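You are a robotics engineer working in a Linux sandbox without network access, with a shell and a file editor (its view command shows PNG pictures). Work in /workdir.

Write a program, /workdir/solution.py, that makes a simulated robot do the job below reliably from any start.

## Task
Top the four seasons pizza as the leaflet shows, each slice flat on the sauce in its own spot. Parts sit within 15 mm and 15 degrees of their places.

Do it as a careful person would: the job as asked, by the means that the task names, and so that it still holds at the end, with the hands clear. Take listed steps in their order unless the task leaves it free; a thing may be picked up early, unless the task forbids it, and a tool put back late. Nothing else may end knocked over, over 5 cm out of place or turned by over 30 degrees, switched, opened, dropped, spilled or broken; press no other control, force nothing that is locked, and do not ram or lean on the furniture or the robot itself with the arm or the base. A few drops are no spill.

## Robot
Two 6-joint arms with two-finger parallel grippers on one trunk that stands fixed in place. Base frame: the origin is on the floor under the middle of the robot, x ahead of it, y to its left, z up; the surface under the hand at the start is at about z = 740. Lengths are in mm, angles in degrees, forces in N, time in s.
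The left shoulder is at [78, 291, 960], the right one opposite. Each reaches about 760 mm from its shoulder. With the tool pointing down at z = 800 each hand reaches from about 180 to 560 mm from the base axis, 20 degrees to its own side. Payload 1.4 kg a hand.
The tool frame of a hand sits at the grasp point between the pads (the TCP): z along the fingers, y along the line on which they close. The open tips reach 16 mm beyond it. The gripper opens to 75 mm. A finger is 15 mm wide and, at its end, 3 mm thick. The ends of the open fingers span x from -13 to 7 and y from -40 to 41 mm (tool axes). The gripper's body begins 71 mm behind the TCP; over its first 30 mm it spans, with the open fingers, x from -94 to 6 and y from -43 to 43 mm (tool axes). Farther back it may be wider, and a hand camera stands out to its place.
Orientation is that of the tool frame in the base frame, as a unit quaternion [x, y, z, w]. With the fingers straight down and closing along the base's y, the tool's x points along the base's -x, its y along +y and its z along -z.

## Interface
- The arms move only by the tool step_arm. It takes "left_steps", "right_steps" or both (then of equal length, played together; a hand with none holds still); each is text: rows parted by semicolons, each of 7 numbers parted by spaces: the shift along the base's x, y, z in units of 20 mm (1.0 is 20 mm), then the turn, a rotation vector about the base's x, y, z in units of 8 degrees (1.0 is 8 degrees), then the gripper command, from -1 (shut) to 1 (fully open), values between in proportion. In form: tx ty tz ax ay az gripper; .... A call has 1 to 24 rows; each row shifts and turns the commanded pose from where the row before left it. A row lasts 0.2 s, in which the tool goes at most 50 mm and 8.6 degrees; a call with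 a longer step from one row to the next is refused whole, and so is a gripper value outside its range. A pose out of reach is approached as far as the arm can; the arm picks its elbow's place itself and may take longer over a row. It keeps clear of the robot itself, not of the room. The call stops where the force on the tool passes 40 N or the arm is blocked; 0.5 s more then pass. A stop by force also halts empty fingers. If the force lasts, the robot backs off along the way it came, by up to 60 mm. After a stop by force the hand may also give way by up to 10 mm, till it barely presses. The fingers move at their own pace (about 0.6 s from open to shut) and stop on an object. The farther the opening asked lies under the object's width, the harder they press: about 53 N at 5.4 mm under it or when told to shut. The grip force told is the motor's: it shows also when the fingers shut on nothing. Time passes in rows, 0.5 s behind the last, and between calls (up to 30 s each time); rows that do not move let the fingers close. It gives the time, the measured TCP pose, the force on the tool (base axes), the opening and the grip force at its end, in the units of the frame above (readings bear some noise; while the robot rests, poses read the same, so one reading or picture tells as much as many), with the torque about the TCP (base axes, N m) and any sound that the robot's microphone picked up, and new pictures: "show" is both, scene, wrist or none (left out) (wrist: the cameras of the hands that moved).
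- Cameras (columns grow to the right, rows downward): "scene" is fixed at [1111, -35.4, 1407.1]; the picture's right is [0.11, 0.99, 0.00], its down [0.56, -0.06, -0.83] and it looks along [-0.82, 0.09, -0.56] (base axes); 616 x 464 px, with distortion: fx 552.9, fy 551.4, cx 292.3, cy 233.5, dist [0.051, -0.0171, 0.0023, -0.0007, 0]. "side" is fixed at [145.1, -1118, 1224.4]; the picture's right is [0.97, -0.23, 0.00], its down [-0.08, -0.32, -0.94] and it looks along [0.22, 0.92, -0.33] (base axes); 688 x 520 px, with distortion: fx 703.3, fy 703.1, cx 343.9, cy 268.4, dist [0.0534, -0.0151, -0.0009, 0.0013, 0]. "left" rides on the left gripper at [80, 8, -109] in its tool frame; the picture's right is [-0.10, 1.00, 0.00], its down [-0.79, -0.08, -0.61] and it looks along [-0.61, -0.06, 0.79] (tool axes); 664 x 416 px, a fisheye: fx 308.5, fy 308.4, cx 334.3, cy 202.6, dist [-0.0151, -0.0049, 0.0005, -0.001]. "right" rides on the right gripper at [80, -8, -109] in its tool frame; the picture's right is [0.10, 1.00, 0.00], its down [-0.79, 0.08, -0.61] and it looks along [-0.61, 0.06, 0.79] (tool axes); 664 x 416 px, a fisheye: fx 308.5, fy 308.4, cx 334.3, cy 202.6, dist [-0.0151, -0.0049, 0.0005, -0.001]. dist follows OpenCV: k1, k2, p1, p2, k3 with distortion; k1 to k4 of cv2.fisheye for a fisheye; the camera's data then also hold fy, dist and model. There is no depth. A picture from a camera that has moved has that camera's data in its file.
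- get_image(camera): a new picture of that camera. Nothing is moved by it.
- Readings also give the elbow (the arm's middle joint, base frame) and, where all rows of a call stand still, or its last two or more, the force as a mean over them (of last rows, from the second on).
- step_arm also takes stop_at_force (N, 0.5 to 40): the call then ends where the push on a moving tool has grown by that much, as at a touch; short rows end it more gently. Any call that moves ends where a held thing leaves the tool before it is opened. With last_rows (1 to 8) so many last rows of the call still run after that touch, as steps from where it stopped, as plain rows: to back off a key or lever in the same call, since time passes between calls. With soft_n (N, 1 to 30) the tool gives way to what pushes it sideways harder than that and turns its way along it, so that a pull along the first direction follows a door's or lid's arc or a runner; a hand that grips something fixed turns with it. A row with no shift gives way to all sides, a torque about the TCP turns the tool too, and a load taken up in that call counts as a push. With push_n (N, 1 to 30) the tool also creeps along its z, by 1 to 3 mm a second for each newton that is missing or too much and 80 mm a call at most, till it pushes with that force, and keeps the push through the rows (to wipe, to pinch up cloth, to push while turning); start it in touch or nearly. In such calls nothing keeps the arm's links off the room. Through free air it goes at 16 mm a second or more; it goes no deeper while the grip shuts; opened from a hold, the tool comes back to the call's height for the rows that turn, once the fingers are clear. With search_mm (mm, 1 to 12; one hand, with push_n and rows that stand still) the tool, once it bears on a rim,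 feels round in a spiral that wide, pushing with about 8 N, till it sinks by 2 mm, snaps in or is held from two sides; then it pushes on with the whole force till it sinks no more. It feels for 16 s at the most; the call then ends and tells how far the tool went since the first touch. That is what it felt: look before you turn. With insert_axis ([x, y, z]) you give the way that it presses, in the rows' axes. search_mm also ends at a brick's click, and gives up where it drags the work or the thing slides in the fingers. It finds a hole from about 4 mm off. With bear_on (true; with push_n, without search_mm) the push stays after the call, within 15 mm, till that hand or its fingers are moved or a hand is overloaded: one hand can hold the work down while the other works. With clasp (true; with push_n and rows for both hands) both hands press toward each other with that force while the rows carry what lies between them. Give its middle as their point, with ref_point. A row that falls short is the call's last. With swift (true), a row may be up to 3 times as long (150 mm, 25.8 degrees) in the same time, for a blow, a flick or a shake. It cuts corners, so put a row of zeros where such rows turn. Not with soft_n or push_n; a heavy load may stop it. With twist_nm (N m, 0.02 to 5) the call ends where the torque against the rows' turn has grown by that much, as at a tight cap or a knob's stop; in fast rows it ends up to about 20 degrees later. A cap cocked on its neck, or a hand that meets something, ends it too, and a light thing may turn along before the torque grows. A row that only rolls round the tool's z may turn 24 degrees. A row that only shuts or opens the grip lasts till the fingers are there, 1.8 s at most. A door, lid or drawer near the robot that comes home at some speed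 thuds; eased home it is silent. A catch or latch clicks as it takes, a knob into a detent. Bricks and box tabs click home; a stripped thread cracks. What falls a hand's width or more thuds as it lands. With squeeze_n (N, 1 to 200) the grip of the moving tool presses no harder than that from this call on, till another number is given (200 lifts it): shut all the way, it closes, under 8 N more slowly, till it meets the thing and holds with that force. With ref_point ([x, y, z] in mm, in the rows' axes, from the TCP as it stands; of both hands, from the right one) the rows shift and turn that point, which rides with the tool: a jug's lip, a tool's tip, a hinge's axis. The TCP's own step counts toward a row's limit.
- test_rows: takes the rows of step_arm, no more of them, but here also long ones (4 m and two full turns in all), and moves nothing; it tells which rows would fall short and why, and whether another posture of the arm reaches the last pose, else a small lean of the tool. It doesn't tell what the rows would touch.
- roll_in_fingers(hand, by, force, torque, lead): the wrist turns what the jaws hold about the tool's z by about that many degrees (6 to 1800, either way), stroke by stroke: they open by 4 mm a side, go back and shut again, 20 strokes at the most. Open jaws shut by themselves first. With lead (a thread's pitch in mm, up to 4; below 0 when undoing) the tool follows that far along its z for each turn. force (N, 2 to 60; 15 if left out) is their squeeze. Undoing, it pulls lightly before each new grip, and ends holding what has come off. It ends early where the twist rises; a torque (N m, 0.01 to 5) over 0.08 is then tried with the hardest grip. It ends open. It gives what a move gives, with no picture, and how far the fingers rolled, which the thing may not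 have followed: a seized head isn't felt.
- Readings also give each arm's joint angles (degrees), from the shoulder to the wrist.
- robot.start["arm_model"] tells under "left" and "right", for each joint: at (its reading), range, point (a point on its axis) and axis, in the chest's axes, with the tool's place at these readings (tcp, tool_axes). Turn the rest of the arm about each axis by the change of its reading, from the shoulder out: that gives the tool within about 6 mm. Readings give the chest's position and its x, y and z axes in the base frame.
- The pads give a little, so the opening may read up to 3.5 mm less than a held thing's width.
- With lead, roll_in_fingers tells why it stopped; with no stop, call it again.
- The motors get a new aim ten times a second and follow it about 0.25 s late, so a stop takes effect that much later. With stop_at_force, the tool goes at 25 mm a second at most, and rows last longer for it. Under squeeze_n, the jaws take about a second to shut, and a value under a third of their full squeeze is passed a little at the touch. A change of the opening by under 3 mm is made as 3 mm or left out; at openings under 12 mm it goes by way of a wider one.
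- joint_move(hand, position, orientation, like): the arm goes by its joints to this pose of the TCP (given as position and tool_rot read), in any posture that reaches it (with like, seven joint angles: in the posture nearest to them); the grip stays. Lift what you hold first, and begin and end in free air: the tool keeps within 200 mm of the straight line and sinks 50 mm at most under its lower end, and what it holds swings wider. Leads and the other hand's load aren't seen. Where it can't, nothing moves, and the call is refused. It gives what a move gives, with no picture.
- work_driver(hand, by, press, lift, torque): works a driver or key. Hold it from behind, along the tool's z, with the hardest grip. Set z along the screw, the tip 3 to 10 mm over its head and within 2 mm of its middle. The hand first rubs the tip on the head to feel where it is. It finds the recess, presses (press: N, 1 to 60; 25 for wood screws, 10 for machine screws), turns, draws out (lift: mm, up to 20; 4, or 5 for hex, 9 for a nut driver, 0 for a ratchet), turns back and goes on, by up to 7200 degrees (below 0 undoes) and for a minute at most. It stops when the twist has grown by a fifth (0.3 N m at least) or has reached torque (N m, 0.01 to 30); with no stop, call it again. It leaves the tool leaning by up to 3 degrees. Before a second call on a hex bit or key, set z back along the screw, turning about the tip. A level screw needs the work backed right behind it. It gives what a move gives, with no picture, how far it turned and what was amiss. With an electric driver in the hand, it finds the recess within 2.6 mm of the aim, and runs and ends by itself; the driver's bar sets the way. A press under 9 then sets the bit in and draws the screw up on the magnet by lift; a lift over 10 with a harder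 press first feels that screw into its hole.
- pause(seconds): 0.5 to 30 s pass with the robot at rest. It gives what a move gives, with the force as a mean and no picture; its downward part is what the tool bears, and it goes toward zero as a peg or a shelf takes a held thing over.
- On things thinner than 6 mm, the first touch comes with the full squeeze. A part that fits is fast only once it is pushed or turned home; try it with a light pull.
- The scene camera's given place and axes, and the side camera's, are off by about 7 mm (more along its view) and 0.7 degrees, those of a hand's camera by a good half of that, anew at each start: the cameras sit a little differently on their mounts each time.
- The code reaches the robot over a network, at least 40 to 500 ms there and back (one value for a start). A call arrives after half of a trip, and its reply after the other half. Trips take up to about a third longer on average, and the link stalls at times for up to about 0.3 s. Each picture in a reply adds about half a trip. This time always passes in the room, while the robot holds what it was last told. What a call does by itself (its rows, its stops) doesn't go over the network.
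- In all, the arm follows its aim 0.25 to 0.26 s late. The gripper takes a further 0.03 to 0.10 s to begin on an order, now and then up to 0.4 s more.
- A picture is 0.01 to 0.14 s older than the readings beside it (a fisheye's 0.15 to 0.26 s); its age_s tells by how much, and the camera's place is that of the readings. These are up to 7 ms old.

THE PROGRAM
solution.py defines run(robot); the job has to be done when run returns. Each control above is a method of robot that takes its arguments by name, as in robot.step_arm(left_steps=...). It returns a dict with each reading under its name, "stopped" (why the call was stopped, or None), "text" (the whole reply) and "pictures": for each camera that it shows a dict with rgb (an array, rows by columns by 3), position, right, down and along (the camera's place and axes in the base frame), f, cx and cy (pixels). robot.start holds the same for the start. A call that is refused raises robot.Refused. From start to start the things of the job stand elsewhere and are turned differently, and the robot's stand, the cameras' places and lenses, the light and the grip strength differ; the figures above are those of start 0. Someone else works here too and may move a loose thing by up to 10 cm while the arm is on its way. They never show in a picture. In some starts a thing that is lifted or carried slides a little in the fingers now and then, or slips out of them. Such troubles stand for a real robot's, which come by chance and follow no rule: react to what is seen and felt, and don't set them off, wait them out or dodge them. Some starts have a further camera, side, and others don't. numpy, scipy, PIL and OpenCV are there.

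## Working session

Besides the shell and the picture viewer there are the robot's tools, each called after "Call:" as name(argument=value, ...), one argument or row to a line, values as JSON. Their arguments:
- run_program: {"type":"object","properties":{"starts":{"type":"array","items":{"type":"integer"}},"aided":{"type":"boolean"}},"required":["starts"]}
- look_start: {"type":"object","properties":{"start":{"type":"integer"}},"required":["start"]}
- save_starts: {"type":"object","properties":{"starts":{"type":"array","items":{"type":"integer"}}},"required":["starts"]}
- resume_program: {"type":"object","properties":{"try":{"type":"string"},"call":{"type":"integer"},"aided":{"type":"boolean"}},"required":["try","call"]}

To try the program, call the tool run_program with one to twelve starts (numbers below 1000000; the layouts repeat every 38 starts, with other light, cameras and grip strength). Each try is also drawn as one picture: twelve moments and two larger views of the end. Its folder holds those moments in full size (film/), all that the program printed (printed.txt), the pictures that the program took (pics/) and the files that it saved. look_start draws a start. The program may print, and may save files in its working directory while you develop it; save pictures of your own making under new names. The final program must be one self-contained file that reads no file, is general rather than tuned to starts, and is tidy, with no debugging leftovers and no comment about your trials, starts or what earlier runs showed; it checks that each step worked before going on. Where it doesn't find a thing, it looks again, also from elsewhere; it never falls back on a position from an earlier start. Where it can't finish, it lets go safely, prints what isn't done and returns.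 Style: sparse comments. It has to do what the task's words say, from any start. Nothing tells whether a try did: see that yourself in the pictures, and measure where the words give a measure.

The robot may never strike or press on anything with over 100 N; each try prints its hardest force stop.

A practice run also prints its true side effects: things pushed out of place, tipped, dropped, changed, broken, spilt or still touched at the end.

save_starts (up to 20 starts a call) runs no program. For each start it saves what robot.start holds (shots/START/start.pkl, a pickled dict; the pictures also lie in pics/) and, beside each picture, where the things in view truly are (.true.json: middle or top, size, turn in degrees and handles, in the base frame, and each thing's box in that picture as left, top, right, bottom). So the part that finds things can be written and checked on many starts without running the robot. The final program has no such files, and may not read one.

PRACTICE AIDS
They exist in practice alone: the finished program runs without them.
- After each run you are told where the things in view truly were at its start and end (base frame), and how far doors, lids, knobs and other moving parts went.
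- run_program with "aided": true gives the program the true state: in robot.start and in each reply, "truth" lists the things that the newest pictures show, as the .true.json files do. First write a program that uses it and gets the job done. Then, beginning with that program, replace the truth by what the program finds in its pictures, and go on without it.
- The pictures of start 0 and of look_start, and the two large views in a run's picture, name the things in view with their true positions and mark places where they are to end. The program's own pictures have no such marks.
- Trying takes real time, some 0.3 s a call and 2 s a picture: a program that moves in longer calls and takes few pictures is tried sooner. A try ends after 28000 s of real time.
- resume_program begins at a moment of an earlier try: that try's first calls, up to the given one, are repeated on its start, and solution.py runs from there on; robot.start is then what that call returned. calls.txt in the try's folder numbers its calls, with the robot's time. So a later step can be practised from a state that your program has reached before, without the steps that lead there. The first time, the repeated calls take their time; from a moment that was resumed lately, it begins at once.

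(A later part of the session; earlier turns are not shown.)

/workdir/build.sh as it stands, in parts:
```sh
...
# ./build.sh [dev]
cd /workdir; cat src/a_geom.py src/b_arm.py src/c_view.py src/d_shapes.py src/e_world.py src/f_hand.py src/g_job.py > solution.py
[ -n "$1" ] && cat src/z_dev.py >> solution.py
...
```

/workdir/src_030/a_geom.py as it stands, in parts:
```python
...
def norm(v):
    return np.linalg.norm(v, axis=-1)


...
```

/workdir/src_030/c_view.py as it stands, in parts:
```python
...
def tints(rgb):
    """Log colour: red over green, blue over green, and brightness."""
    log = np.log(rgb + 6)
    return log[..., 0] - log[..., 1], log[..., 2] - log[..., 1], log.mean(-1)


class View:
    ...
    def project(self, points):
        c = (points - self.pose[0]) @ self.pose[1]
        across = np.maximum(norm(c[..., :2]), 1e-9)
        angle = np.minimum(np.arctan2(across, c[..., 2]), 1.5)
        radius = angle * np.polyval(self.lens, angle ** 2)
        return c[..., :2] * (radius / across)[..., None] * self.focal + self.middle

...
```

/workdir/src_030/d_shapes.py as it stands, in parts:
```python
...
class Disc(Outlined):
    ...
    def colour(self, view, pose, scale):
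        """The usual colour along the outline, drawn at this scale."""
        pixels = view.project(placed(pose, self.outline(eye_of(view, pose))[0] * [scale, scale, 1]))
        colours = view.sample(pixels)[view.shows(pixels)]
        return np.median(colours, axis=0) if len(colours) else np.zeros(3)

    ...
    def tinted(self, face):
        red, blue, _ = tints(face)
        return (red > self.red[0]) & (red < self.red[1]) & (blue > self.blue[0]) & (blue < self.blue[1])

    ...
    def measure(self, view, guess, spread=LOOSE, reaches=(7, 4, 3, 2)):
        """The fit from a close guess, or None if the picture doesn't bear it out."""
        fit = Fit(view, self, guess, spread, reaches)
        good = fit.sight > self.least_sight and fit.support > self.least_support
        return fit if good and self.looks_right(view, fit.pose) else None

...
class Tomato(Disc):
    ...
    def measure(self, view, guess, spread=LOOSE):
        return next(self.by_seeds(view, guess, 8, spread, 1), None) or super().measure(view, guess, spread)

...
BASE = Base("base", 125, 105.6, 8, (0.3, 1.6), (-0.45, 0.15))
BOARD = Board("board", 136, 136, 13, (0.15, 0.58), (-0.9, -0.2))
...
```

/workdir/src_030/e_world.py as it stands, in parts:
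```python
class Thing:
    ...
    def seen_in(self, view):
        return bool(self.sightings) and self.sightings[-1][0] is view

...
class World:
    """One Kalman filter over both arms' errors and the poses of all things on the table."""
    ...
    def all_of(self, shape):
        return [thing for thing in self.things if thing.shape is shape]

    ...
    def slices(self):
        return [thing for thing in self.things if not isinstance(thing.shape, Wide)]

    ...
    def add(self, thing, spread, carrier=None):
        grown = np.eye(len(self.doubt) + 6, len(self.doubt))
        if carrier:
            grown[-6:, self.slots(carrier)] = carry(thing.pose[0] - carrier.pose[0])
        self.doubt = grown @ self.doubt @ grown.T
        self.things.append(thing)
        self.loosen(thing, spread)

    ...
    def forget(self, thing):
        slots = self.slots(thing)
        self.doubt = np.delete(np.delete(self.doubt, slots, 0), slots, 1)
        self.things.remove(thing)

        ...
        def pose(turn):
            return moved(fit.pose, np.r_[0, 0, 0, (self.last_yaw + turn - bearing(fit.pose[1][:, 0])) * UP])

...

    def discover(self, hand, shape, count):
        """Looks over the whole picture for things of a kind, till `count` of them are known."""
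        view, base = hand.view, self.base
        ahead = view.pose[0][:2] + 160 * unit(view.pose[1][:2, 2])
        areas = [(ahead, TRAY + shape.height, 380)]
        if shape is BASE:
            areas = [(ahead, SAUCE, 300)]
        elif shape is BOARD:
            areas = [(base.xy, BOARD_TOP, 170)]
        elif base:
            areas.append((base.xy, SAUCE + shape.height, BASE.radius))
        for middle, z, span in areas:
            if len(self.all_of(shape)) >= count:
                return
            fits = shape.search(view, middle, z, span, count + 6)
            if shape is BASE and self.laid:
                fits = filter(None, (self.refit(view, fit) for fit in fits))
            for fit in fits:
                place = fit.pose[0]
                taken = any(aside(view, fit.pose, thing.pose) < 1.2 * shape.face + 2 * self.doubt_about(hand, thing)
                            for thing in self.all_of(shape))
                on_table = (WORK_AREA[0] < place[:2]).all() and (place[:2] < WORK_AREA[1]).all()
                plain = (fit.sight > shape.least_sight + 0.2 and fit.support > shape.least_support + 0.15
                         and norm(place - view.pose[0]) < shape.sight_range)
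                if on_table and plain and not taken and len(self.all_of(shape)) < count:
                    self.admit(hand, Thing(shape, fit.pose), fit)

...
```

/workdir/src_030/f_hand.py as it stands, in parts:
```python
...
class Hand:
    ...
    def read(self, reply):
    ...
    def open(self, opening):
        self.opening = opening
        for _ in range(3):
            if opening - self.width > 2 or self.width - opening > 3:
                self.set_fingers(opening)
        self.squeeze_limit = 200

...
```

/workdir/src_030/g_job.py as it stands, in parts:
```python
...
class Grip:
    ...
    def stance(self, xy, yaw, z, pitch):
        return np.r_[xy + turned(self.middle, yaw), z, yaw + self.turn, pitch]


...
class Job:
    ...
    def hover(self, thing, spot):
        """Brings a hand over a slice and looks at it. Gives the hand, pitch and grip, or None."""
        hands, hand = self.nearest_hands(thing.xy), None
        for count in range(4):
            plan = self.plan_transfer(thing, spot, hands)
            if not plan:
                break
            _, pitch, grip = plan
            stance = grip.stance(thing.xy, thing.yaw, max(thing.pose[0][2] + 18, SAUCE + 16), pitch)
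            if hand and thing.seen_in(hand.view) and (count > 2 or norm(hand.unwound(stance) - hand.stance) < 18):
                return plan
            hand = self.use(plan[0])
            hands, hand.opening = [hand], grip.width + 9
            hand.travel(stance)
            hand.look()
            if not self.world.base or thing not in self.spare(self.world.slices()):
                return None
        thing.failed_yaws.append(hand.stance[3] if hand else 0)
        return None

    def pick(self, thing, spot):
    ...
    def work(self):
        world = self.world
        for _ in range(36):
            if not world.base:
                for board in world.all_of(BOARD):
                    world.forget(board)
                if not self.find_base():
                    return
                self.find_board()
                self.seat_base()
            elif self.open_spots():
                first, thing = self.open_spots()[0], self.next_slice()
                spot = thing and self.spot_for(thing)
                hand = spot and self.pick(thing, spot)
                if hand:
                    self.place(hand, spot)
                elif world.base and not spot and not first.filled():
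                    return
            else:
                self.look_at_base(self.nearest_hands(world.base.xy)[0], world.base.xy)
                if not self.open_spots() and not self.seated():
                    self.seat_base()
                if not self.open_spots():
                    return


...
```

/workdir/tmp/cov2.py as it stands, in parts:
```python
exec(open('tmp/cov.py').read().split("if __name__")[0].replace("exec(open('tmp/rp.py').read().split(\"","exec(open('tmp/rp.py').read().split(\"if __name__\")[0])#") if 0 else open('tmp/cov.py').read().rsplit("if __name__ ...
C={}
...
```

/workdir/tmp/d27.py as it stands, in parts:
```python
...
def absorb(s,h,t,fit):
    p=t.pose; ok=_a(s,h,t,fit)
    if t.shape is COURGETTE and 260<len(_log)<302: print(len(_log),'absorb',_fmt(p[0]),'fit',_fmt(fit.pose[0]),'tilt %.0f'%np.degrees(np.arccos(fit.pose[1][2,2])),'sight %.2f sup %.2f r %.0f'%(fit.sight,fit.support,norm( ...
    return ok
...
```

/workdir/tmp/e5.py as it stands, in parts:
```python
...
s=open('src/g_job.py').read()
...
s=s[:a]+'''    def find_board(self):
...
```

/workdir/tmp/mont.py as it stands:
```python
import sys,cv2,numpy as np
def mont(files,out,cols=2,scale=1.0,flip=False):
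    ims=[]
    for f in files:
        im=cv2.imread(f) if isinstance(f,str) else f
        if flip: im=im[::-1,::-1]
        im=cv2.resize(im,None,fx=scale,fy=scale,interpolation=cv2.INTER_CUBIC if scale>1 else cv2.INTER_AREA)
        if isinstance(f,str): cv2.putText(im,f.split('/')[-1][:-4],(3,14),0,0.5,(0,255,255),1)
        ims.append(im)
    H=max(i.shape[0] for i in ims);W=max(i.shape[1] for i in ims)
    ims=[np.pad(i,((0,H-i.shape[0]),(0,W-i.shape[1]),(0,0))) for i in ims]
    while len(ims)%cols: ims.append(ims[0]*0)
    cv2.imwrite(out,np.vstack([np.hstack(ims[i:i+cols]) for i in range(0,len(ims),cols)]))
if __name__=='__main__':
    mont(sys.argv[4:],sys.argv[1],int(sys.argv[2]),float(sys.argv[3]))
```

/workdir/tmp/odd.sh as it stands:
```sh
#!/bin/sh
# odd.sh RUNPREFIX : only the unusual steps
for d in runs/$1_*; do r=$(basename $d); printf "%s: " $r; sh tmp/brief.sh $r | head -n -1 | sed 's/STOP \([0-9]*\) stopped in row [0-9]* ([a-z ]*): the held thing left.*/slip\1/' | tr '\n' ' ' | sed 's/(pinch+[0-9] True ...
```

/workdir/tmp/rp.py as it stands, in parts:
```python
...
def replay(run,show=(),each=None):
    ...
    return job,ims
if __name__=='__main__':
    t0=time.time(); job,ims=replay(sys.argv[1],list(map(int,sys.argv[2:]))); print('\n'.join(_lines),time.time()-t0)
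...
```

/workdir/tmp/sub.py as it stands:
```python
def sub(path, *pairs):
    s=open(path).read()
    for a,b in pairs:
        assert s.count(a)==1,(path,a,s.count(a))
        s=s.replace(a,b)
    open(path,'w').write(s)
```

```bash
cd /workdir; cat > tmp/fp.py <<'EOF'
"""false things that were admitted, by replay: fp.py RUN..."""
import sys
runs=sys.argv[1:]
exec(open('tmp/rp.py').read().split("if __name__")[0])
ims=[]
for run in runs:
    seen=set(); known={}
    def each(i,h,r):
        for t in r.get('truth') or []:
            if 'slice' in t['name'] or 'olive' in t['name']: known.setdefault(t['name'][:4],[]).append(t['centre'][:2])
        for t in h.world.slices():
            if id(t) in seen or not t.seen_in(h.view): continue
            seen.add(id(t)); keep.append(t)
            c=known.get(t.shape.name[:4],[[0,0]]); d=norm(np.array(c)-t.xy).min()
            if d>28:
                fit=t.shape.measure(h.view,t.sightings[-1][1])
                print(run,i,t.shape.name,t.pose[0].round(),'d%.0f'%d,'range %.0f'%norm(t.pose[0]-h.view.pose[0]),'fit',t.sightings[-1][1][0].round(),'tilt %.0f'%np.degrees(np.arccos(t.sightings[-1][1][1][2,2])),fit and 'sup %.2f'%fit.support,flush=True)
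                p=h.view.project(t.pose[0]).astype(int); im=np.clip(h.view.rgb[...,::-1],0,255).astype('u1')
                im=cv2.resize(cv2.getRectSubPix(im,(110,110),(float(p[0]),float(p[1]))),None,fx=3,fy=3,interpolation=cv2.INTER_CUBIC); cv2.circle(im,(165,165),2,(0,255,0),-1)
                cv2.putText(im,'%s %d %s'%(run[-8:],i,t.shape.name[:4]),(3,14),0,.5,(0,255,255),1); cv2.imwrite('tmp/fp/%s_%d_%d.png'%(run,i,len(keep)),im)
    keep=[]; replay(run,each=each)
EOF
mkdir -p tmp/fp; rm -f tmp/fp/*; ls -d runs/02[89]* runs/03[01]* | xargs -n1 basename > tmp/list.txt; (head -15 tmp/list.txt | OMP_NUM_THREADS=1 xargs python3 tmp/fp.py > tmp/fp1.txt 2>&1 & tail -n +16 tmp/list.txt | OMP_NUM_THREADS=1 xargs python3 tmp/fp.py > tmp/fp2.txt 2>&1; wait); cat tmp/fp1.txt tmp/fp2.txt
```

```text
Still running in the background as job /tmp/bash_jobs.1000/07d86f13f6ef (pid 6679).
```

```bash
cd /workdir; cat /tmp/bash_jobs.1000/07d86f13f6ef/rc 2>/dev/null; pgrep -fa fp.py | cut -c1-80; cat tmp/fp1.txt tmp/fp2.txt
```

```text
0
030_start113 158 courgette [624. 298. 773.] d602 range 233 fit [621. 298. 776.] tilt 13 sup 0.99
030_start113 158 courgette [633. 253. 767.] d560 range 252 fit [632. 253. 767.] tilt 22 sup 0.98
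```

```bash
cd /workdir; python3 tmp/rp.py 030_start113 158 267 279 282 > /dev/null; grep -n "oliv\[28[0-9], 37" runs/030_start88/trace.txt | head -2 | cut -c1-100; grep " study " runs/030_start88/trace.txt | grep " L .*oli" | cut -c1-200
```

```text
50:41 96s search ((R L) f) -> True (toma[431, 339, 754] toma[463, 417, 753] mush[536, 252, 755] mush
80:67 131s search ((L R) f) -> True (toma[431, 338, 755] toma[463, 416, 753] mush[535, 252, 755] mus
16 37s study () -> None L mus(6,1,-0,-0) bas(6,1,0,-0) boa(5,2,-0) oli(-132,628,0) +0
187 329s study () -> None L bas(7,2,-0,0) cou(7,1,1) cou(7,1,0) oli(7,1,0) moz(6,1,1) tom(7,1,1) tom(7,2,0) mus(7,1,0,-0) Hmus(7,1,0,-3) +0
193 337s study () -> None L bas(7,2,-0,0) cou(7,1,0) cou(7,1,0) oli(7,1,0) oli(7,1,0) tom(7,1,1) tom(7,2,0) mus(7,1,0,-0) mus(7,1,-0,-1) +0
351 571s study () -> None L bas(7,1,-0,0) moz(6,2,1) tom(7,2,1) tom(6,1,1) mus(6,1,1,1) cou(7,1,1) cou(6,1,1) oli(7,1,1) oli(7,1,0) +0
398 642s study () -> None L boa(6,2,-1) bas(6,2,0,1) moz(6,2,1) tom(5,2,1) tom(5,2,1) mus(6,2,1,-0) mus(6,2,1,-0) mus(6,3,0,0) cou(6,2,1) cou(6,1,1) cou(6,2,1) oli(6,2,1) oli(6,1,1) oli(6,1,1) oli(6,1
```

View /workdir/tmp/a.png

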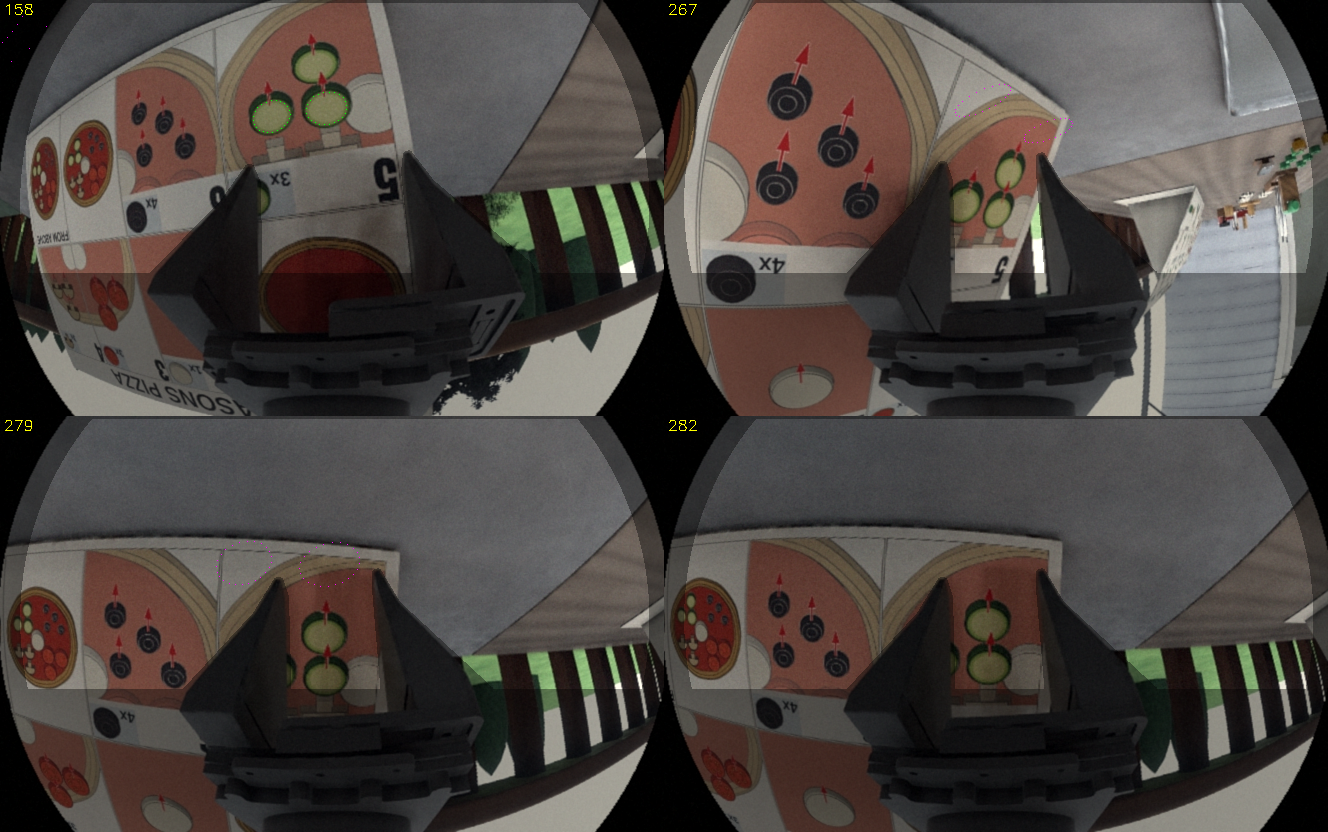

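```bash
cd /workdir; cat > tmp/e34.py <<'EOF'
import sys; sys.path.insert(0, 'tmp')
from sub import sub
sub('src/e_world.py',
("""    def discover(self, hand, shape, count):
""", """    def printed(self, view, shape, pose):
        \"\"\"A slice that lies on sauce away from the pizza is one of the leaflet's pictures.\"\"\"
        away = all(norm(pose[0][:2] - thing.xy) > 165 for thing in self.all_of(BASE) + self.all_of(BOARD))
        return not isinstance(shape, Wide) and away and BASE.tinted(shape.colour(view, pose, shape.beyond))

    def discover(self, hand, shape, count):
"""),
("""                         and norm(place - view.pose[0]) < shape.sight_range)
""", """                         and norm(place - view.pose[0]) < shape.sight_range and not self.printed(view, shape, fit.pose))
"""))
sub('src/g_job.py',
("""        thing.failed_yaws.append(hand.stance[3] if hand else 0)
        return None
""", """        if hand:
            thing.failed_yaws.append(hand.stance[3])
        else:
            self.world.forget(thing)
        return None
"""))
EOF
python3 tmp/e34.py && ./build.sh dev && awk 'length>120 {print FILENAME FNR": "length}' src/[a-g]*.py
cat > tmp/fp2.py <<'EOF'
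import sys
runs=sys.argv[1:]
exec(open('tmp/rp.py').read().split("if __name__")[0])
_p=World.printed; G=[]
def printed(s,view,shape,pose):
    r=_p(s,view,shape,pose)
    if not isinstance(shape,Wide) and all(norm(pose[0][:2]-t.xy)>165 for t in s.all_of(BASE)+s.all_of(BOARD)):
        g=tints(shape.colour(view,pose,shape.beyond)); G.append(g[0])
        if g[0]>.2: print(' ',len(_log)-1,shape.name,pose[0].round(),np.round(g,2),bool(r),flush=True)
    return r
World.printed=printed
for run in runs: print(run); G.clear(); replay(run); print('  n',len(G),'median red %.2f'%np.median(G))
EOF
(OMP_NUM_THREADS=1 timeout 500 python3 tmp/fp2.py 030_start113 031_start108 029_start76 030_start90 > tmp/fp1.txt 2>&1 & OMP_NUM_THREADS=1 timeout 500 python3 tmp/fp2.py 030_start81 030_start88 030_start94 029_start79 > tmp/fp2.txt 2>&1; wait); cat tmp/fp1.txt tmp/fp2.txt
```

```text
1857 solution.py
030_start113
  155 courgette [677. 255. 755.] [ 0.33 -0.15  4.32] True
  155 courgette [669. 299. 760.] [ 0.34 -0.16  4.34] True
  155 courgette [641. 293. 737.] [ 0.41 -0.14  4.33] True
  158 courgette [621. 298. 776.] [ 0.37 -0.14  4.33] True
  158 courgette [632. 253. 768.] [ 0.41 -0.13  4.3 ] True
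  158 courgette [603. 293. 747.] [ 0.41 -0.14  4.34] True
  n 35 median red -0.03
031_start108
  n 28 median red -0.06
029_start76
  n 31 median red -0.03
030_start90
  n 46 median red -0.04
030_start81
  n 38 median red -0.03
030_start88
  n 32 median red -0.01
030_start94
  n 23 median red -0.00
029_start79
  n 34 median red -0.03
```

```bash
cd /workdir; cat > tmp/e35.py <<'EOF'
import sys; sys.path.insert(0, 'tmp')
from sub import sub
sub('src/e_world.py',
("""away and BASE.tinted(shape.colour(view, pose, shape.beyond))""", """away and tints(shape.colour(view, pose, shape.beyond))[0] > 0.24"""))
EOF
python3 tmp/e35.py && ./build.sh dev && awk 'length>120 {print FILENAME FNR": "length}' src/[a-g]*.py; python3 -c "
import random; random.seed(5)
print([38*random.randrange(10,9000)+l for l in (37,32,5,16,20,19,6,27,11,17,4,29,23,0,25,8)])"
```

```text
1857 solution.py
[159447, 223624, 330377, 18446, 290264, 155439, 32648, 98029, 70843, 231855, 292414, 153891, 237447, 338884, 63865, 155618]
```

Call:
run_program(
  starts=[159447,223624,330377,18446,290264,155439,32648,98029],
  aided=true,
)

```text
start 159447: the program ran to its end; ended at 581 s after 382 calls; force stops 0; side effects: none; picture: runs/032_start159447/film.png
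truly, at the start (base frame, mm): pizza base middle [334.0, -20.0, 761.0], turned 66.0 degrees; mozzarella slice middle [501.0, -207.0, 750.0], turned -82.0 degrees; tomato slice middle [374.0, 360.0, 749.0], turned -89.0 degrees; tomato slice middle [226.0, 332.0, 745.0], turned -70.0 degrees; tomato slice middle [301.0, 371.0, 749.0], turned 5.0 degrees; mushroom slice middle [300.0, 301.0, 749.0], turned -90.0 degrees; mushroom slice middle [380.0, 301.0, 749.0], turned -90.0 degrees; mushroom slice middle [460.0, 301.0, 749.0], turned -90.0 degrees; courgette slice middle [333.0, -310.0, 749.0], turned -82.0 degrees; courgette slice middle [413.0, -299.0, 749.0], turned -82.0 degrees; courgette slice middle [492.0, -289.0, 749.0], turned -82.0 degrees; olive ring middle [283.0, -235.0, 749.0], turned -82.0 degrees; olive ring middle [333.0, -229.0, 749.0], turned -82.0 degrees; olive ring middle [382.0, -222.0, 749.0], turned -82.0 degrees; olive ring middle [432.0, -216.0, 749.0], turned -82.0 degrees; round pizza board middle [357.0, 60.0, 746.0], turned -78.0 degrees
truly, at the end (base frame, mm): pizza base middle [358.0, 63.0, 761.0], turned -92.0 degrees; mozzarella slice middle [358.0, 63.0, 766.0], turned -43.0 degrees; tomato slice middle [390.0, 95.0, 766.0], turned -89.0 degrees; tomato slice middle [433.0, 97.0, 766.0], turned -60.0 degrees; tomato slice middle [395.0, 138.0, 766.0], turned -114.0 degrees; mushroom slice middle [430.0, 24.0, 765.0], turned -92.0 degrees; mushroom slice middle [388.0, 33.0, 765.0], turned -91.0 degrees; mushroom slice middle [390.0, -12.0, 765.0], turned -91.0 degrees; courgette slice middle [281.0, 28.0, 766.0], turned -42.0 degrees; courgette slice middle [319.0, -11.0, 766.0], turned -32.0 degrees; courgette slice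 middle [323.0, 32.0, 766.0], turned -32.0 degrees; olive ring middle [299.0, 126.0, 765.0], turned -121.0 degrees; olive ring middle [329.0, 143.0, 765.0], turned -32.0 degrees; olive ring middle [322.0, 101.0, 765.0], turned -22.0 degrees; olive ring middle [280.0, 97.0, 765.0], turned -33.0 degrees; steel topping tray middle [380.0, 341.0, 745.0], turned -90.0 degrees
The pizza is topped.
OK 0 3 3 1 5/1 1/1 0/0 1 0 1 3 1 2 1 yaw -92 calls 383 pics 63 real 1684

start 223624: the program ran to its end; ended at 628 s after 364 calls; force stops 0; side effects: none; picture: runs/032_start223624/film.png
truly, at the start (base frame, mm): pizza base middle [342.0, -90.0, 761.0], turned 173.0 degrees; mozzarella slice middle [489.0, -329.0, 750.0], turned -94.0 degrees; tomato slice middle [294.0, 359.0, 745.0], turned 83.0 degrees; tomato slice middle [457.0, 367.0, 745.0], turned 94.0 degrees; tomato slice middle [388.0, 267.0, 749.0], turned -88.0 degrees; mushroom slice middle [274.0, 197.0, 749.0], turned -90.0 degrees; mushroom slice middle [354.0, 198.0, 749.0], turned -90.0 degrees; mushroom slice middle [434.0, 198.0, 749.0], turned -90.0 degrees; courgette slice middle [304.0, -394.0, 749.0], turned -94.0 degrees; courgette slice middle [383.0, -401.0, 749.0], turned -94.0 degrees; courgette slice middle [463.0, -407.0, 749.0], turned -94.0 degrees; olive ring middle [270.0, -312.0, 749.0], turned -94.0 degrees; olive ring middle [320.0, -315.0, 749.0], turned -94.0 degrees; olive ring middle [370.0, -319.0, 749.0], turned -94.0 degrees; olive ring middle [419.0, -323.0, 749.0], turned -94.0 degrees; round pizza board middle [360.0, -49.0, 746.0], turned -104.0 degrees
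truly, at the end (base frame, mm): pizza base middle [361.0, -46.0, 761.0], turned -92.0 degrees; mozzarella slice middle [361.0, -45.0, 766.0], turned -55.0 degrees; tomato slice middle [434.0, -11.0, 765.0], turned 22.0 degrees; tomato slice middle [397.0, 28.0, 765.0], turned 44.0 degrees; tomato slice middle [391.0, -15.0, 765.0], turned -67.0 degrees; mushroom slice middle [433.0, -84.0, 765.0], turned -91.0 degrees; mushroom slice middle [392.0, -76.0, 765.0], turned -90.0 degrees; mushroom slice middle [393.0, -121.0, 765.0], turned -90.0 degrees; courgette slice middle [285.0, -80.0, 765.0], turned -34.0 degrees; courgette slice middle [321.0, -119.0, 765.0], turned -24.0 degrees; courgette slice middle [326.0, -78.0, 765.0], turned -44.0 degrees; olive ring middle [332.0, 33.0, 765.0], turned 50.0 degrees; olive ring middle [326.0, -9.0, 765.0], turned -45.0 degrees; olive ring middle [303.0, 16.0, 765.0], turned -130.0 degrees; olive ring middle [283.0, -13.0, 765.0], turned -45.0 degrees; thumb nut middle [326.0, 514.0, 748.0], turned 180.0 degrees
The pizza is topped.
OK 1 5 3 3 5/2 1/2 1/1 0 1 0 1 0 1 2 yaw -92 calls 365 pics 62 real 1759

start 330377: the program ran to its end; ended at 712 s after 439 calls; force stops 0; side effects: none; picture: runs/032_start330377/film.png
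truly, at the start (base frame, mm): pizza base middle [433.0, -93.0, 761.0], turned -93.0 degrees; mozzarella slice middle [486.0, -305.0, 750.0], turned -88.0 degrees; tomato slice middle [385.0, 255.0, 749.0], turned 122.0 degrees; tomato slice middle [216.0, 369.0, 745.0], turned -131.0 degrees; tomato slice middle [486.0, 295.0, 749.0], turned -106.0 degrees; mushroom slice middle [314.0, 189.0, 749.0], turned -88.0 degrees; mushroom slice middle [394.0, 191.0, 749.0], turned -88.0 degrees; mushroom slice middle [474.0, 193.0, 749.0], turned -88.0 degrees; courgette slice middle [308.0, -391.0, 749.0], turned -88.0 degrees; courgette slice middle [388.0, -388.0, 749.0], turned -88.0 degrees; courgette slice middle [468.0, -386.0, 749.0], turned -88.0 degrees; olive ring middle [266.0, -312.0, 749.0], turned -88.0 degrees; olive ring middle [316.0, -311.0, 749.0], turned -88.0 degrees; olive ring middle [366.0, -309.0, 749.0], turned -88.0 degrees; olive ring middle [416.0, -307.0, 749.0], turned -88.0 degrees; steel topping tray middle [393.0, 231.0, 745.0], turned -88.0 degrees
truly, at the end (base frame, mm): pizza base middle [405.0, -53.0, 761.0], turned -92.0 degrees; mozzarella slice middle [403.0, -53.0, 766.0], turned -48.0 degrees; tomato slice middle [436.0, -20.0, 766.0], turned 143.0 degrees; tomato slice middle [481.0, -18.0, 766.0], turned 39.0 degrees; tomato slice middle [443.0, 23.0, 766.0], turned 103.0 degrees; mushroom slice middle [475.0, -90.0, 765.0], turned -92.0 degrees; mushroom slice middle [426.0, -82.0, 765.0], turned -93.0 degrees; mushroom slice middle [439.0, -128.0, 765.0], turned -91.0 degrees; courgette slice middle [328.0, -87.0, 766.0], turned -28.0 degrees; courgette slice middle [369.0, -87.0, 766.0], turned -28.0 degrees;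 courgette slice middle [365.0, -127.0, 766.0], turned -28.0 degrees; olive ring middle [327.0, -20.0, 765.0], turned 48.0 degrees; olive ring middle [347.0, 9.0, 765.0], turned -38.0 degrees; olive ring middle [370.0, -19.0, 765.0], turned 41.0 degrees; olive ring middle [375.0, 26.0, 765.0], turned -38.0 degrees; thumb nut middle [326.0, 514.0, 748.0], turned 180.0 degrees
The pizza is topped.
OK 2 4 3 1 11/-1 2/1 3/0 2 1 1 3 1 1 2 yaw -92 calls 440 pics 93 real 1928

start 18446: the program ran to its end; ended at 591 s after 383 calls; force stops 0; side effects: none; picture: runs/032_start18446/film.png
truly, at the start (base frame, mm): pizza base middle [444.0, -146.0, 761.0], turned -106.0 degrees; mozzarella slice middle [543.0, -264.0, 750.0], turned -86.0 degrees; tomato slice middle [252.0, 293.0, 745.0], turned -50.0 degrees; tomato slice middle [598.0, 267.0, 745.0], turned 43.0 degrees; tomato slice middle [439.0, 307.0, 749.0], turned 8.0 degrees; mushroom slice middle [350.0, 201.0, 749.0], turned -90.0 degrees; mushroom slice middle [430.0, 201.0, 749.0], turned -90.0 degrees; mushroom slice middle [510.0, 201.0, 749.0], turned -90.0 degrees; courgette slice middle [369.0, -357.0, 749.0], turned -86.0 degrees; courgette slice middle [449.0, -351.0, 749.0], turned -86.0 degrees; courgette slice middle [528.0, -345.0, 749.0], turned -86.0 degrees; olive ring middle [323.0, -280.0, 749.0], turned -86.0 degrees; olive ring middle [373.0, -276.0, 749.0], turned -86.0 degrees; olive ring middle [423.0, -276.0, 749.0], turned -85.0 degrees; olive ring middle [478.0, -299.0, 749.0], turned -103.0 degrees; round pizza board middle [445.0, -20.0, 746.0], turned -86.0 degrees
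truly, at the end (base frame, mm): pizza base middle [443.0, -14.0, 761.0], turned -87.0 degrees; mozzarella slice middle [441.0, -13.0, 766.0], turned -46.0 degrees; tomato slice middle [517.0, 25.0, 766.0], turned 49.0 degrees; tomato slice middle [475.0, 20.0, 766.0], turned 54.0 degrees; tomato slice middle [475.0, 63.0, 766.0], turned 178.0 degrees; mushroom slice middle [519.0, -48.0, 765.0], turned -86.0 degrees; mushroom slice middle [482.0, -87.0, 765.0], turned -87.0 degrees; mushroom slice middle [475.0, -44.0, 765.0], turned -86.0 degrees; courgette slice middle [369.0, -56.0, 766.0], turned -36.0 degrees; courgette slice middle [411.0, -50.0, 766.0], turned -36.0 degrees; courgette slice middle [410.0, -91.0, 766.0], turned -26.0 degrees; olive ring middle [379.0, 42.0, 765.0], turned -130.0 degrees; olive ring middle [408.0, 61.0, 765.0], turned -36.0 degrees; olive ring middle [406.0, 18.0, 765.0], turned -45.0 degrees; olive ring middle [363.0, 12.0, 765.0], turned -63.0 degrees; thumb nut middle [376.0, 514.0, 748.0], turned 180.0 degrees
The pizza is topped.
OK 2 1 1 2 2/1 0/0 2/1 1 0 2 1 1 2 1 yaw -87 calls 384 pics 62 real 1639

start 290264: the program ran to its end; ended at 507 s after 353 calls; force stops 0; side effects: none; picture: runs/032_start290264/film.png
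truly, at the start (base frame, mm): pizza base middle [484.0, 170.0, 762.0], turned -106.0 degrees; mozzarella slice middle [664.0, -175.0, 750.0], turned -87.0 degrees; tomato slice middle [686.0, 432.0, 745.0], turned -46.0 degrees; tomato slice middle [499.0, 404.0, 749.0], turned -69.0 degrees; tomato slice middle [402.0, 372.0, 749.0], turned 9.0 degrees; mushroom slice middle [407.0, 300.0, 749.0], turned -88.0 degrees; mushroom slice middle [487.0, 302.0, 750.0], turned -88.0 degrees; mushroom slice middle [567.0, 304.0, 749.0], turned -88.0 degrees; courgette slice middle [488.0, -265.0, 749.0], turned -87.0 degrees; courgette slice middle [568.0, -261.0, 749.0], turned -87.0 degrees; courgette slice middle [648.0, -256.0, 749.0], turned -87.0 degrees; olive ring middle [444.0, -187.0, 749.0], turned -87.0 degrees; olive ring middle [494.0, -185.0, 749.0], turned -87.0 degrees; olive ring middle [544.0, -182.0, 749.0], turned -87.0 degrees; olive ring middle [594.0, -179.0, 749.0], turned -87.0 degrees; bread tray middle [480.0, -585.0, 755.0], turned -90.0 degrees
truly, at the end (base frame, mm): pizza base middle [513.0, 57.0, 761.0], turned -90.0 degrees; mozzarella slice middle [511.0, 58.0, 766.0], turned -57.0 degrees; tomato slice middle [583.0, 93.0, 765.0], turned -57.0 degrees; tomato slice middle [550.0, 132.0, 765.0], turned -119.0 degrees; tomato slice middle [543.0, 88.0, 765.0], turned -1.0 degrees; mushroom slice middle [586.0, 21.0, 765.0], turned -89.0 degrees; mushroom slice middle [547.0, -16.0, 765.0], turned -89.0 degrees; mushroom slice middle [543.0, 28.0, 765.0], turned -88.0 degrees; courgette slice middle [478.0, 23.0, 765.0], turned -58.0 degrees; courgette slice middle [475.0, -20.0, 765.0], turned -37.0 degrees; courgette slice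 middle [438.0, 20.0, 765.0], turned -57.0 degrees; olive ring middle [456.0, 119.0, 765.0], turned -58.0 degrees; olive ring middle [479.0, 91.0, 765.0], turned -138.0 degrees; olive ring middle [482.0, 135.0, 765.0], turned -139.0 degrees; olive ring middle [436.0, 89.0, 765.0], turned -48.0 degrees; steel topping tray middle [487.0, 342.0, 745.0], turned -89.0 degrees
The pizza is topped.
OK 2 4 0 5 5/2 2/1 1/1 1 2 0 1 0 4 1 yaw -90 calls 354 pics 54 real 1517

start 155439: the program ran to its end; ended at 767 s after 409 calls; force stops 0; side effects: none; picture: runs/032_start155439/film.png
truly, at the start (base frame, mm): pizza base middle [589.0, 87.0, 761.0], turned 18.0 degrees; mozzarella slice middle [599.0, -218.0, 750.0], turned -87.0 degrees; tomato slice middle [376.0, 305.0, 745.0], turned 8.0 degrees; tomato slice middle [533.0, 415.0, 745.0], turned 77.0 degrees; tomato slice middle [698.0, 348.0, 745.0], turned -137.0 degrees; mushroom slice middle [450.0, 251.0, 749.0], turned -90.0 degrees; mushroom slice middle [530.0, 251.0, 749.0], turned -90.0 degrees; mushroom slice middle [610.0, 251.0, 749.0], turned -90.0 degrees; courgette slice middle [424.0, -309.0, 749.0], turned -87.0 degrees; courgette slice middle [504.0, -304.0, 749.0], turned -87.0 degrees; courgette slice middle [584.0, -299.0, 749.0], turned -87.0 degrees; olive ring middle [380.0, -231.0, 749.0], turned -87.0 degrees; olive ring middle [430.0, -228.0, 749.0], turned -87.0 degrees; olive ring middle [480.0, -225.0, 749.0], turned -87.0 degrees; olive ring middle [530.0, -222.0, 749.0], turned -87.0 degrees; thumb nut middle [476.0, 564.0, 748.0], turned 180.0 degrees
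truly, at the end (base frame, mm): pizza base middle [547.0, 0.0, 761.0], turned -88.0 degrees; mozzarella slice middle [546.0, -1.0, 766.0], turned -67.0 degrees; tomato slice middle [578.0, 33.0, 766.0], turned 28.0 degrees; tomato slice middle [620.0, 35.0, 766.0], turned 7.0 degrees; tomato slice middle [580.0, 75.0, 766.0], turned 122.0 degrees; mushroom slice middle [625.0, -36.0, 765.0], turned -92.0 degrees; mushroom slice middle [580.0, -29.0, 765.0], turned -84.0 degrees; mushroom slice middle [585.0, -76.0, 765.0], turned -93.0 degrees; courgette slice middle [472.0, -40.0, 766.0], turned -47.0 degrees; courgette slice middle [509.0, -78.0, 766.0], turned -37.0 degrees; courgette slice middle [515.0, -35.0, 766.0], turned -47.0 degrees; olive ring middle [486.0, 57.0, 765.0], turned -57.0 degrees; olive ring middle [513.0, 75.0, 765.0], turned -145.0 degrees; olive ring middle [510.0, 32.0, 765.0], turned -57.0 degrees; olive ring middle [468.0, 28.0, 765.0], turned -57.0 degrees; thumb nut middle [476.0, 564.0, 748.0], turned 180.0 degrees
The pizza is topped.
OK 1 2 2 4 3/4 2/-5 4/-4 0 4 2 2 2 1 1 yaw -88 calls 410 pics 59 real 2073

start 32648: the program ran to its end; ended at 631 s after 414 calls; force stops 0; side effects: none; picture: runs/032_start32648/film.png
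truly, at the start (base frame, mm): pizza base middle [535.0, 81.0, 761.0], turned 70.0 degrees; mozzarella slice middle [617.0, -230.0, 750.0], turned -92.0 degrees; tomato slice middle [499.0, 408.0, 749.0], turned -168.0 degrees; tomato slice middle [702.0, 339.0, 745.0], turned -28.0 degrees; tomato slice middle [581.0, 361.0, 749.0], turned 47.0 degrees; mushroom slice middle [450.0, 301.0, 749.0], turned -90.0 degrees; mushroom slice middle [530.0, 301.0, 749.0], turned -90.0 degrees; mushroom slice middle [610.0, 301.0, 749.0], turned -90.0 degrees; courgette slice middle [434.0, -304.0, 749.0], turned -92.0 degrees; courgette slice middle [514.0, -307.0, 749.0], turned -92.0 degrees; courgette slice middle [594.0, -309.0, 749.0], turned -92.0 degrees; olive ring middle [397.0, -223.0, 749.0], turned -92.0 degrees; olive ring middle [447.0, -224.0, 749.0], turned -92.0 degrees; olive ring middle [497.0, -226.0, 749.0], turned -92.0 degrees; olive ring middle [547.0, -228.0, 749.0], turned -92.0 degrees; bread tray middle [480.0, -585.0, 755.0], turned -90.0 degrees
truly, at the end (base frame, mm): pizza base middle [585.0, 18.0, 761.0], turned -91.0 degrees; mozzarella slice middle [583.0, 17.0, 766.0], turned -62.0 degrees; tomato slice middle [658.0, 52.0, 766.0], turned 103.0 degrees; tomato slice middle [624.0, 93.0, 766.0], turned 13.0 degrees; tomato slice middle [616.0, 50.0, 766.0], turned 47.0 degrees; mushroom slice middle [660.0, -20.0, 765.0], turned -91.0 degrees; mushroom slice middle [616.0, -13.0, 765.0], turned -90.0 degrees; mushroom slice middle [616.0, -58.0, 765.0], turned -91.0 degrees; courgette slice middle [546.0, -56.0, 766.0], turned -43.0 degrees; courgette slice middle [548.0, -17.0, 766.0], turned -52.0 degrees; courgette slice middle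 [510.0, -19.0, 766.0], turned -53.0 degrees; olive ring middle [531.0, 78.0, 765.0], turned -140.0 degrees; olive ring middle [558.0, 96.0, 765.0], turned -62.0 degrees; olive ring middle [554.0, 52.0, 765.0], turned -141.0 degrees; olive ring middle [511.0, 51.0, 765.0], turned -62.0 degrees; steel topping tray middle [530.0, 341.0, 745.0], turned -90.0 degrees
The pizza is topped.
OK 2 3 1 3 3/1 3/0 2/0 3 1 2 4 3 4 3 yaw -91 calls 415 pics 61 real 1787

start 98029: the program ran to its end; ended at 474 s after 336 calls; force stops 0; side effects: none; picture: runs/032_start98029/film.png
truly, at the start (base frame, mm): pizza base middle [364.0, 78.0, 763.0], turned -172.0 degrees; mozzarella slice middle [562.0, -304.0, 750.0], turned -98.0 degrees; tomato slice middle [582.0, 341.0, 745.0], turned -27.0 degrees; tomato slice middle [599.0, 274.0, 745.0], turned -11.0 degrees; tomato slice middle [416.0, 265.0, 749.0], turned 148.0 degrees; mushroom slice middle [335.0, 191.0, 749.0], turned -88.0 degrees; mushroom slice middle [415.0, 195.0, 750.0], turned -88.0 degrees; mushroom slice middle [495.0, 196.0, 749.0], turned -88.0 degrees; courgette slice middle [373.0, -358.0, 749.0], turned -98.0 degrees; courgette slice middle [452.0, -369.0, 749.0], turned -98.0 degrees; courgette slice middle [531.0, -380.0, 749.0], turned -98.0 degrees; olive ring middle [344.0, -273.0, 749.0], turned -98.0 degrees; olive ring middle [394.0, -280.0, 749.0], turned -98.0 degrees; olive ring middle [443.0, -287.0, 749.0], turned -98.0 degrees; olive ring middle [493.0, -294.0, 749.0], turned -98.0 degrees; thumb nut middle [376.0, 514.0, 748.0], turned 180.0 degrees
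truly, at the end (base frame, mm): pizza base middle [435.0, -41.0, 761.0], turned -89.0 degrees; mozzarella slice middle [433.0, -41.0, 766.0], turned -68.0 degrees; tomato slice middle [510.0, -3.0, 765.0], turned -17.0 degrees; tomato slice middle [470.0, 34.0, 765.0], turned -101.0 degrees; tomato slice middle [467.0, -8.0, 765.0], turned 167.0 degrees; mushroom slice middle [468.0, -117.0, 765.0], turned -92.0 degrees; mushroom slice middle [510.0, -77.0, 765.0], turned -88.0 degrees; mushroom slice middle [467.0, -70.0, 765.0], turned -87.0 degrees; courgette slice middle [399.0, -117.0, 765.0], turned -38.0 degrees; courgette slice middle [360.0, -79.0, 765.0], turned -48.0 degrees; courgette slice middle [401.0, -75.0, 765.0], turned -58.0 degrees; olive ring middle [401.0, -7.0, 765.0], turned -69.0 degrees; olive ring middle [404.0, 36.0, 765.0], turned -59.0 degrees; olive ring middle [375.0, 17.0, 765.0], turned -140.0 degrees; olive ring middle [359.0, -10.0, 765.0], turned -58.0 degrees; thumb nut middle [376.0, 514.0, 748.0], turned 180.0 degrees
The pizza is topped.
OK 2 2 1 1 4/2 4/-3 1/1 1 1 1 2 2 1 3 yaw -89 calls 337 pics 54 real 1431
```

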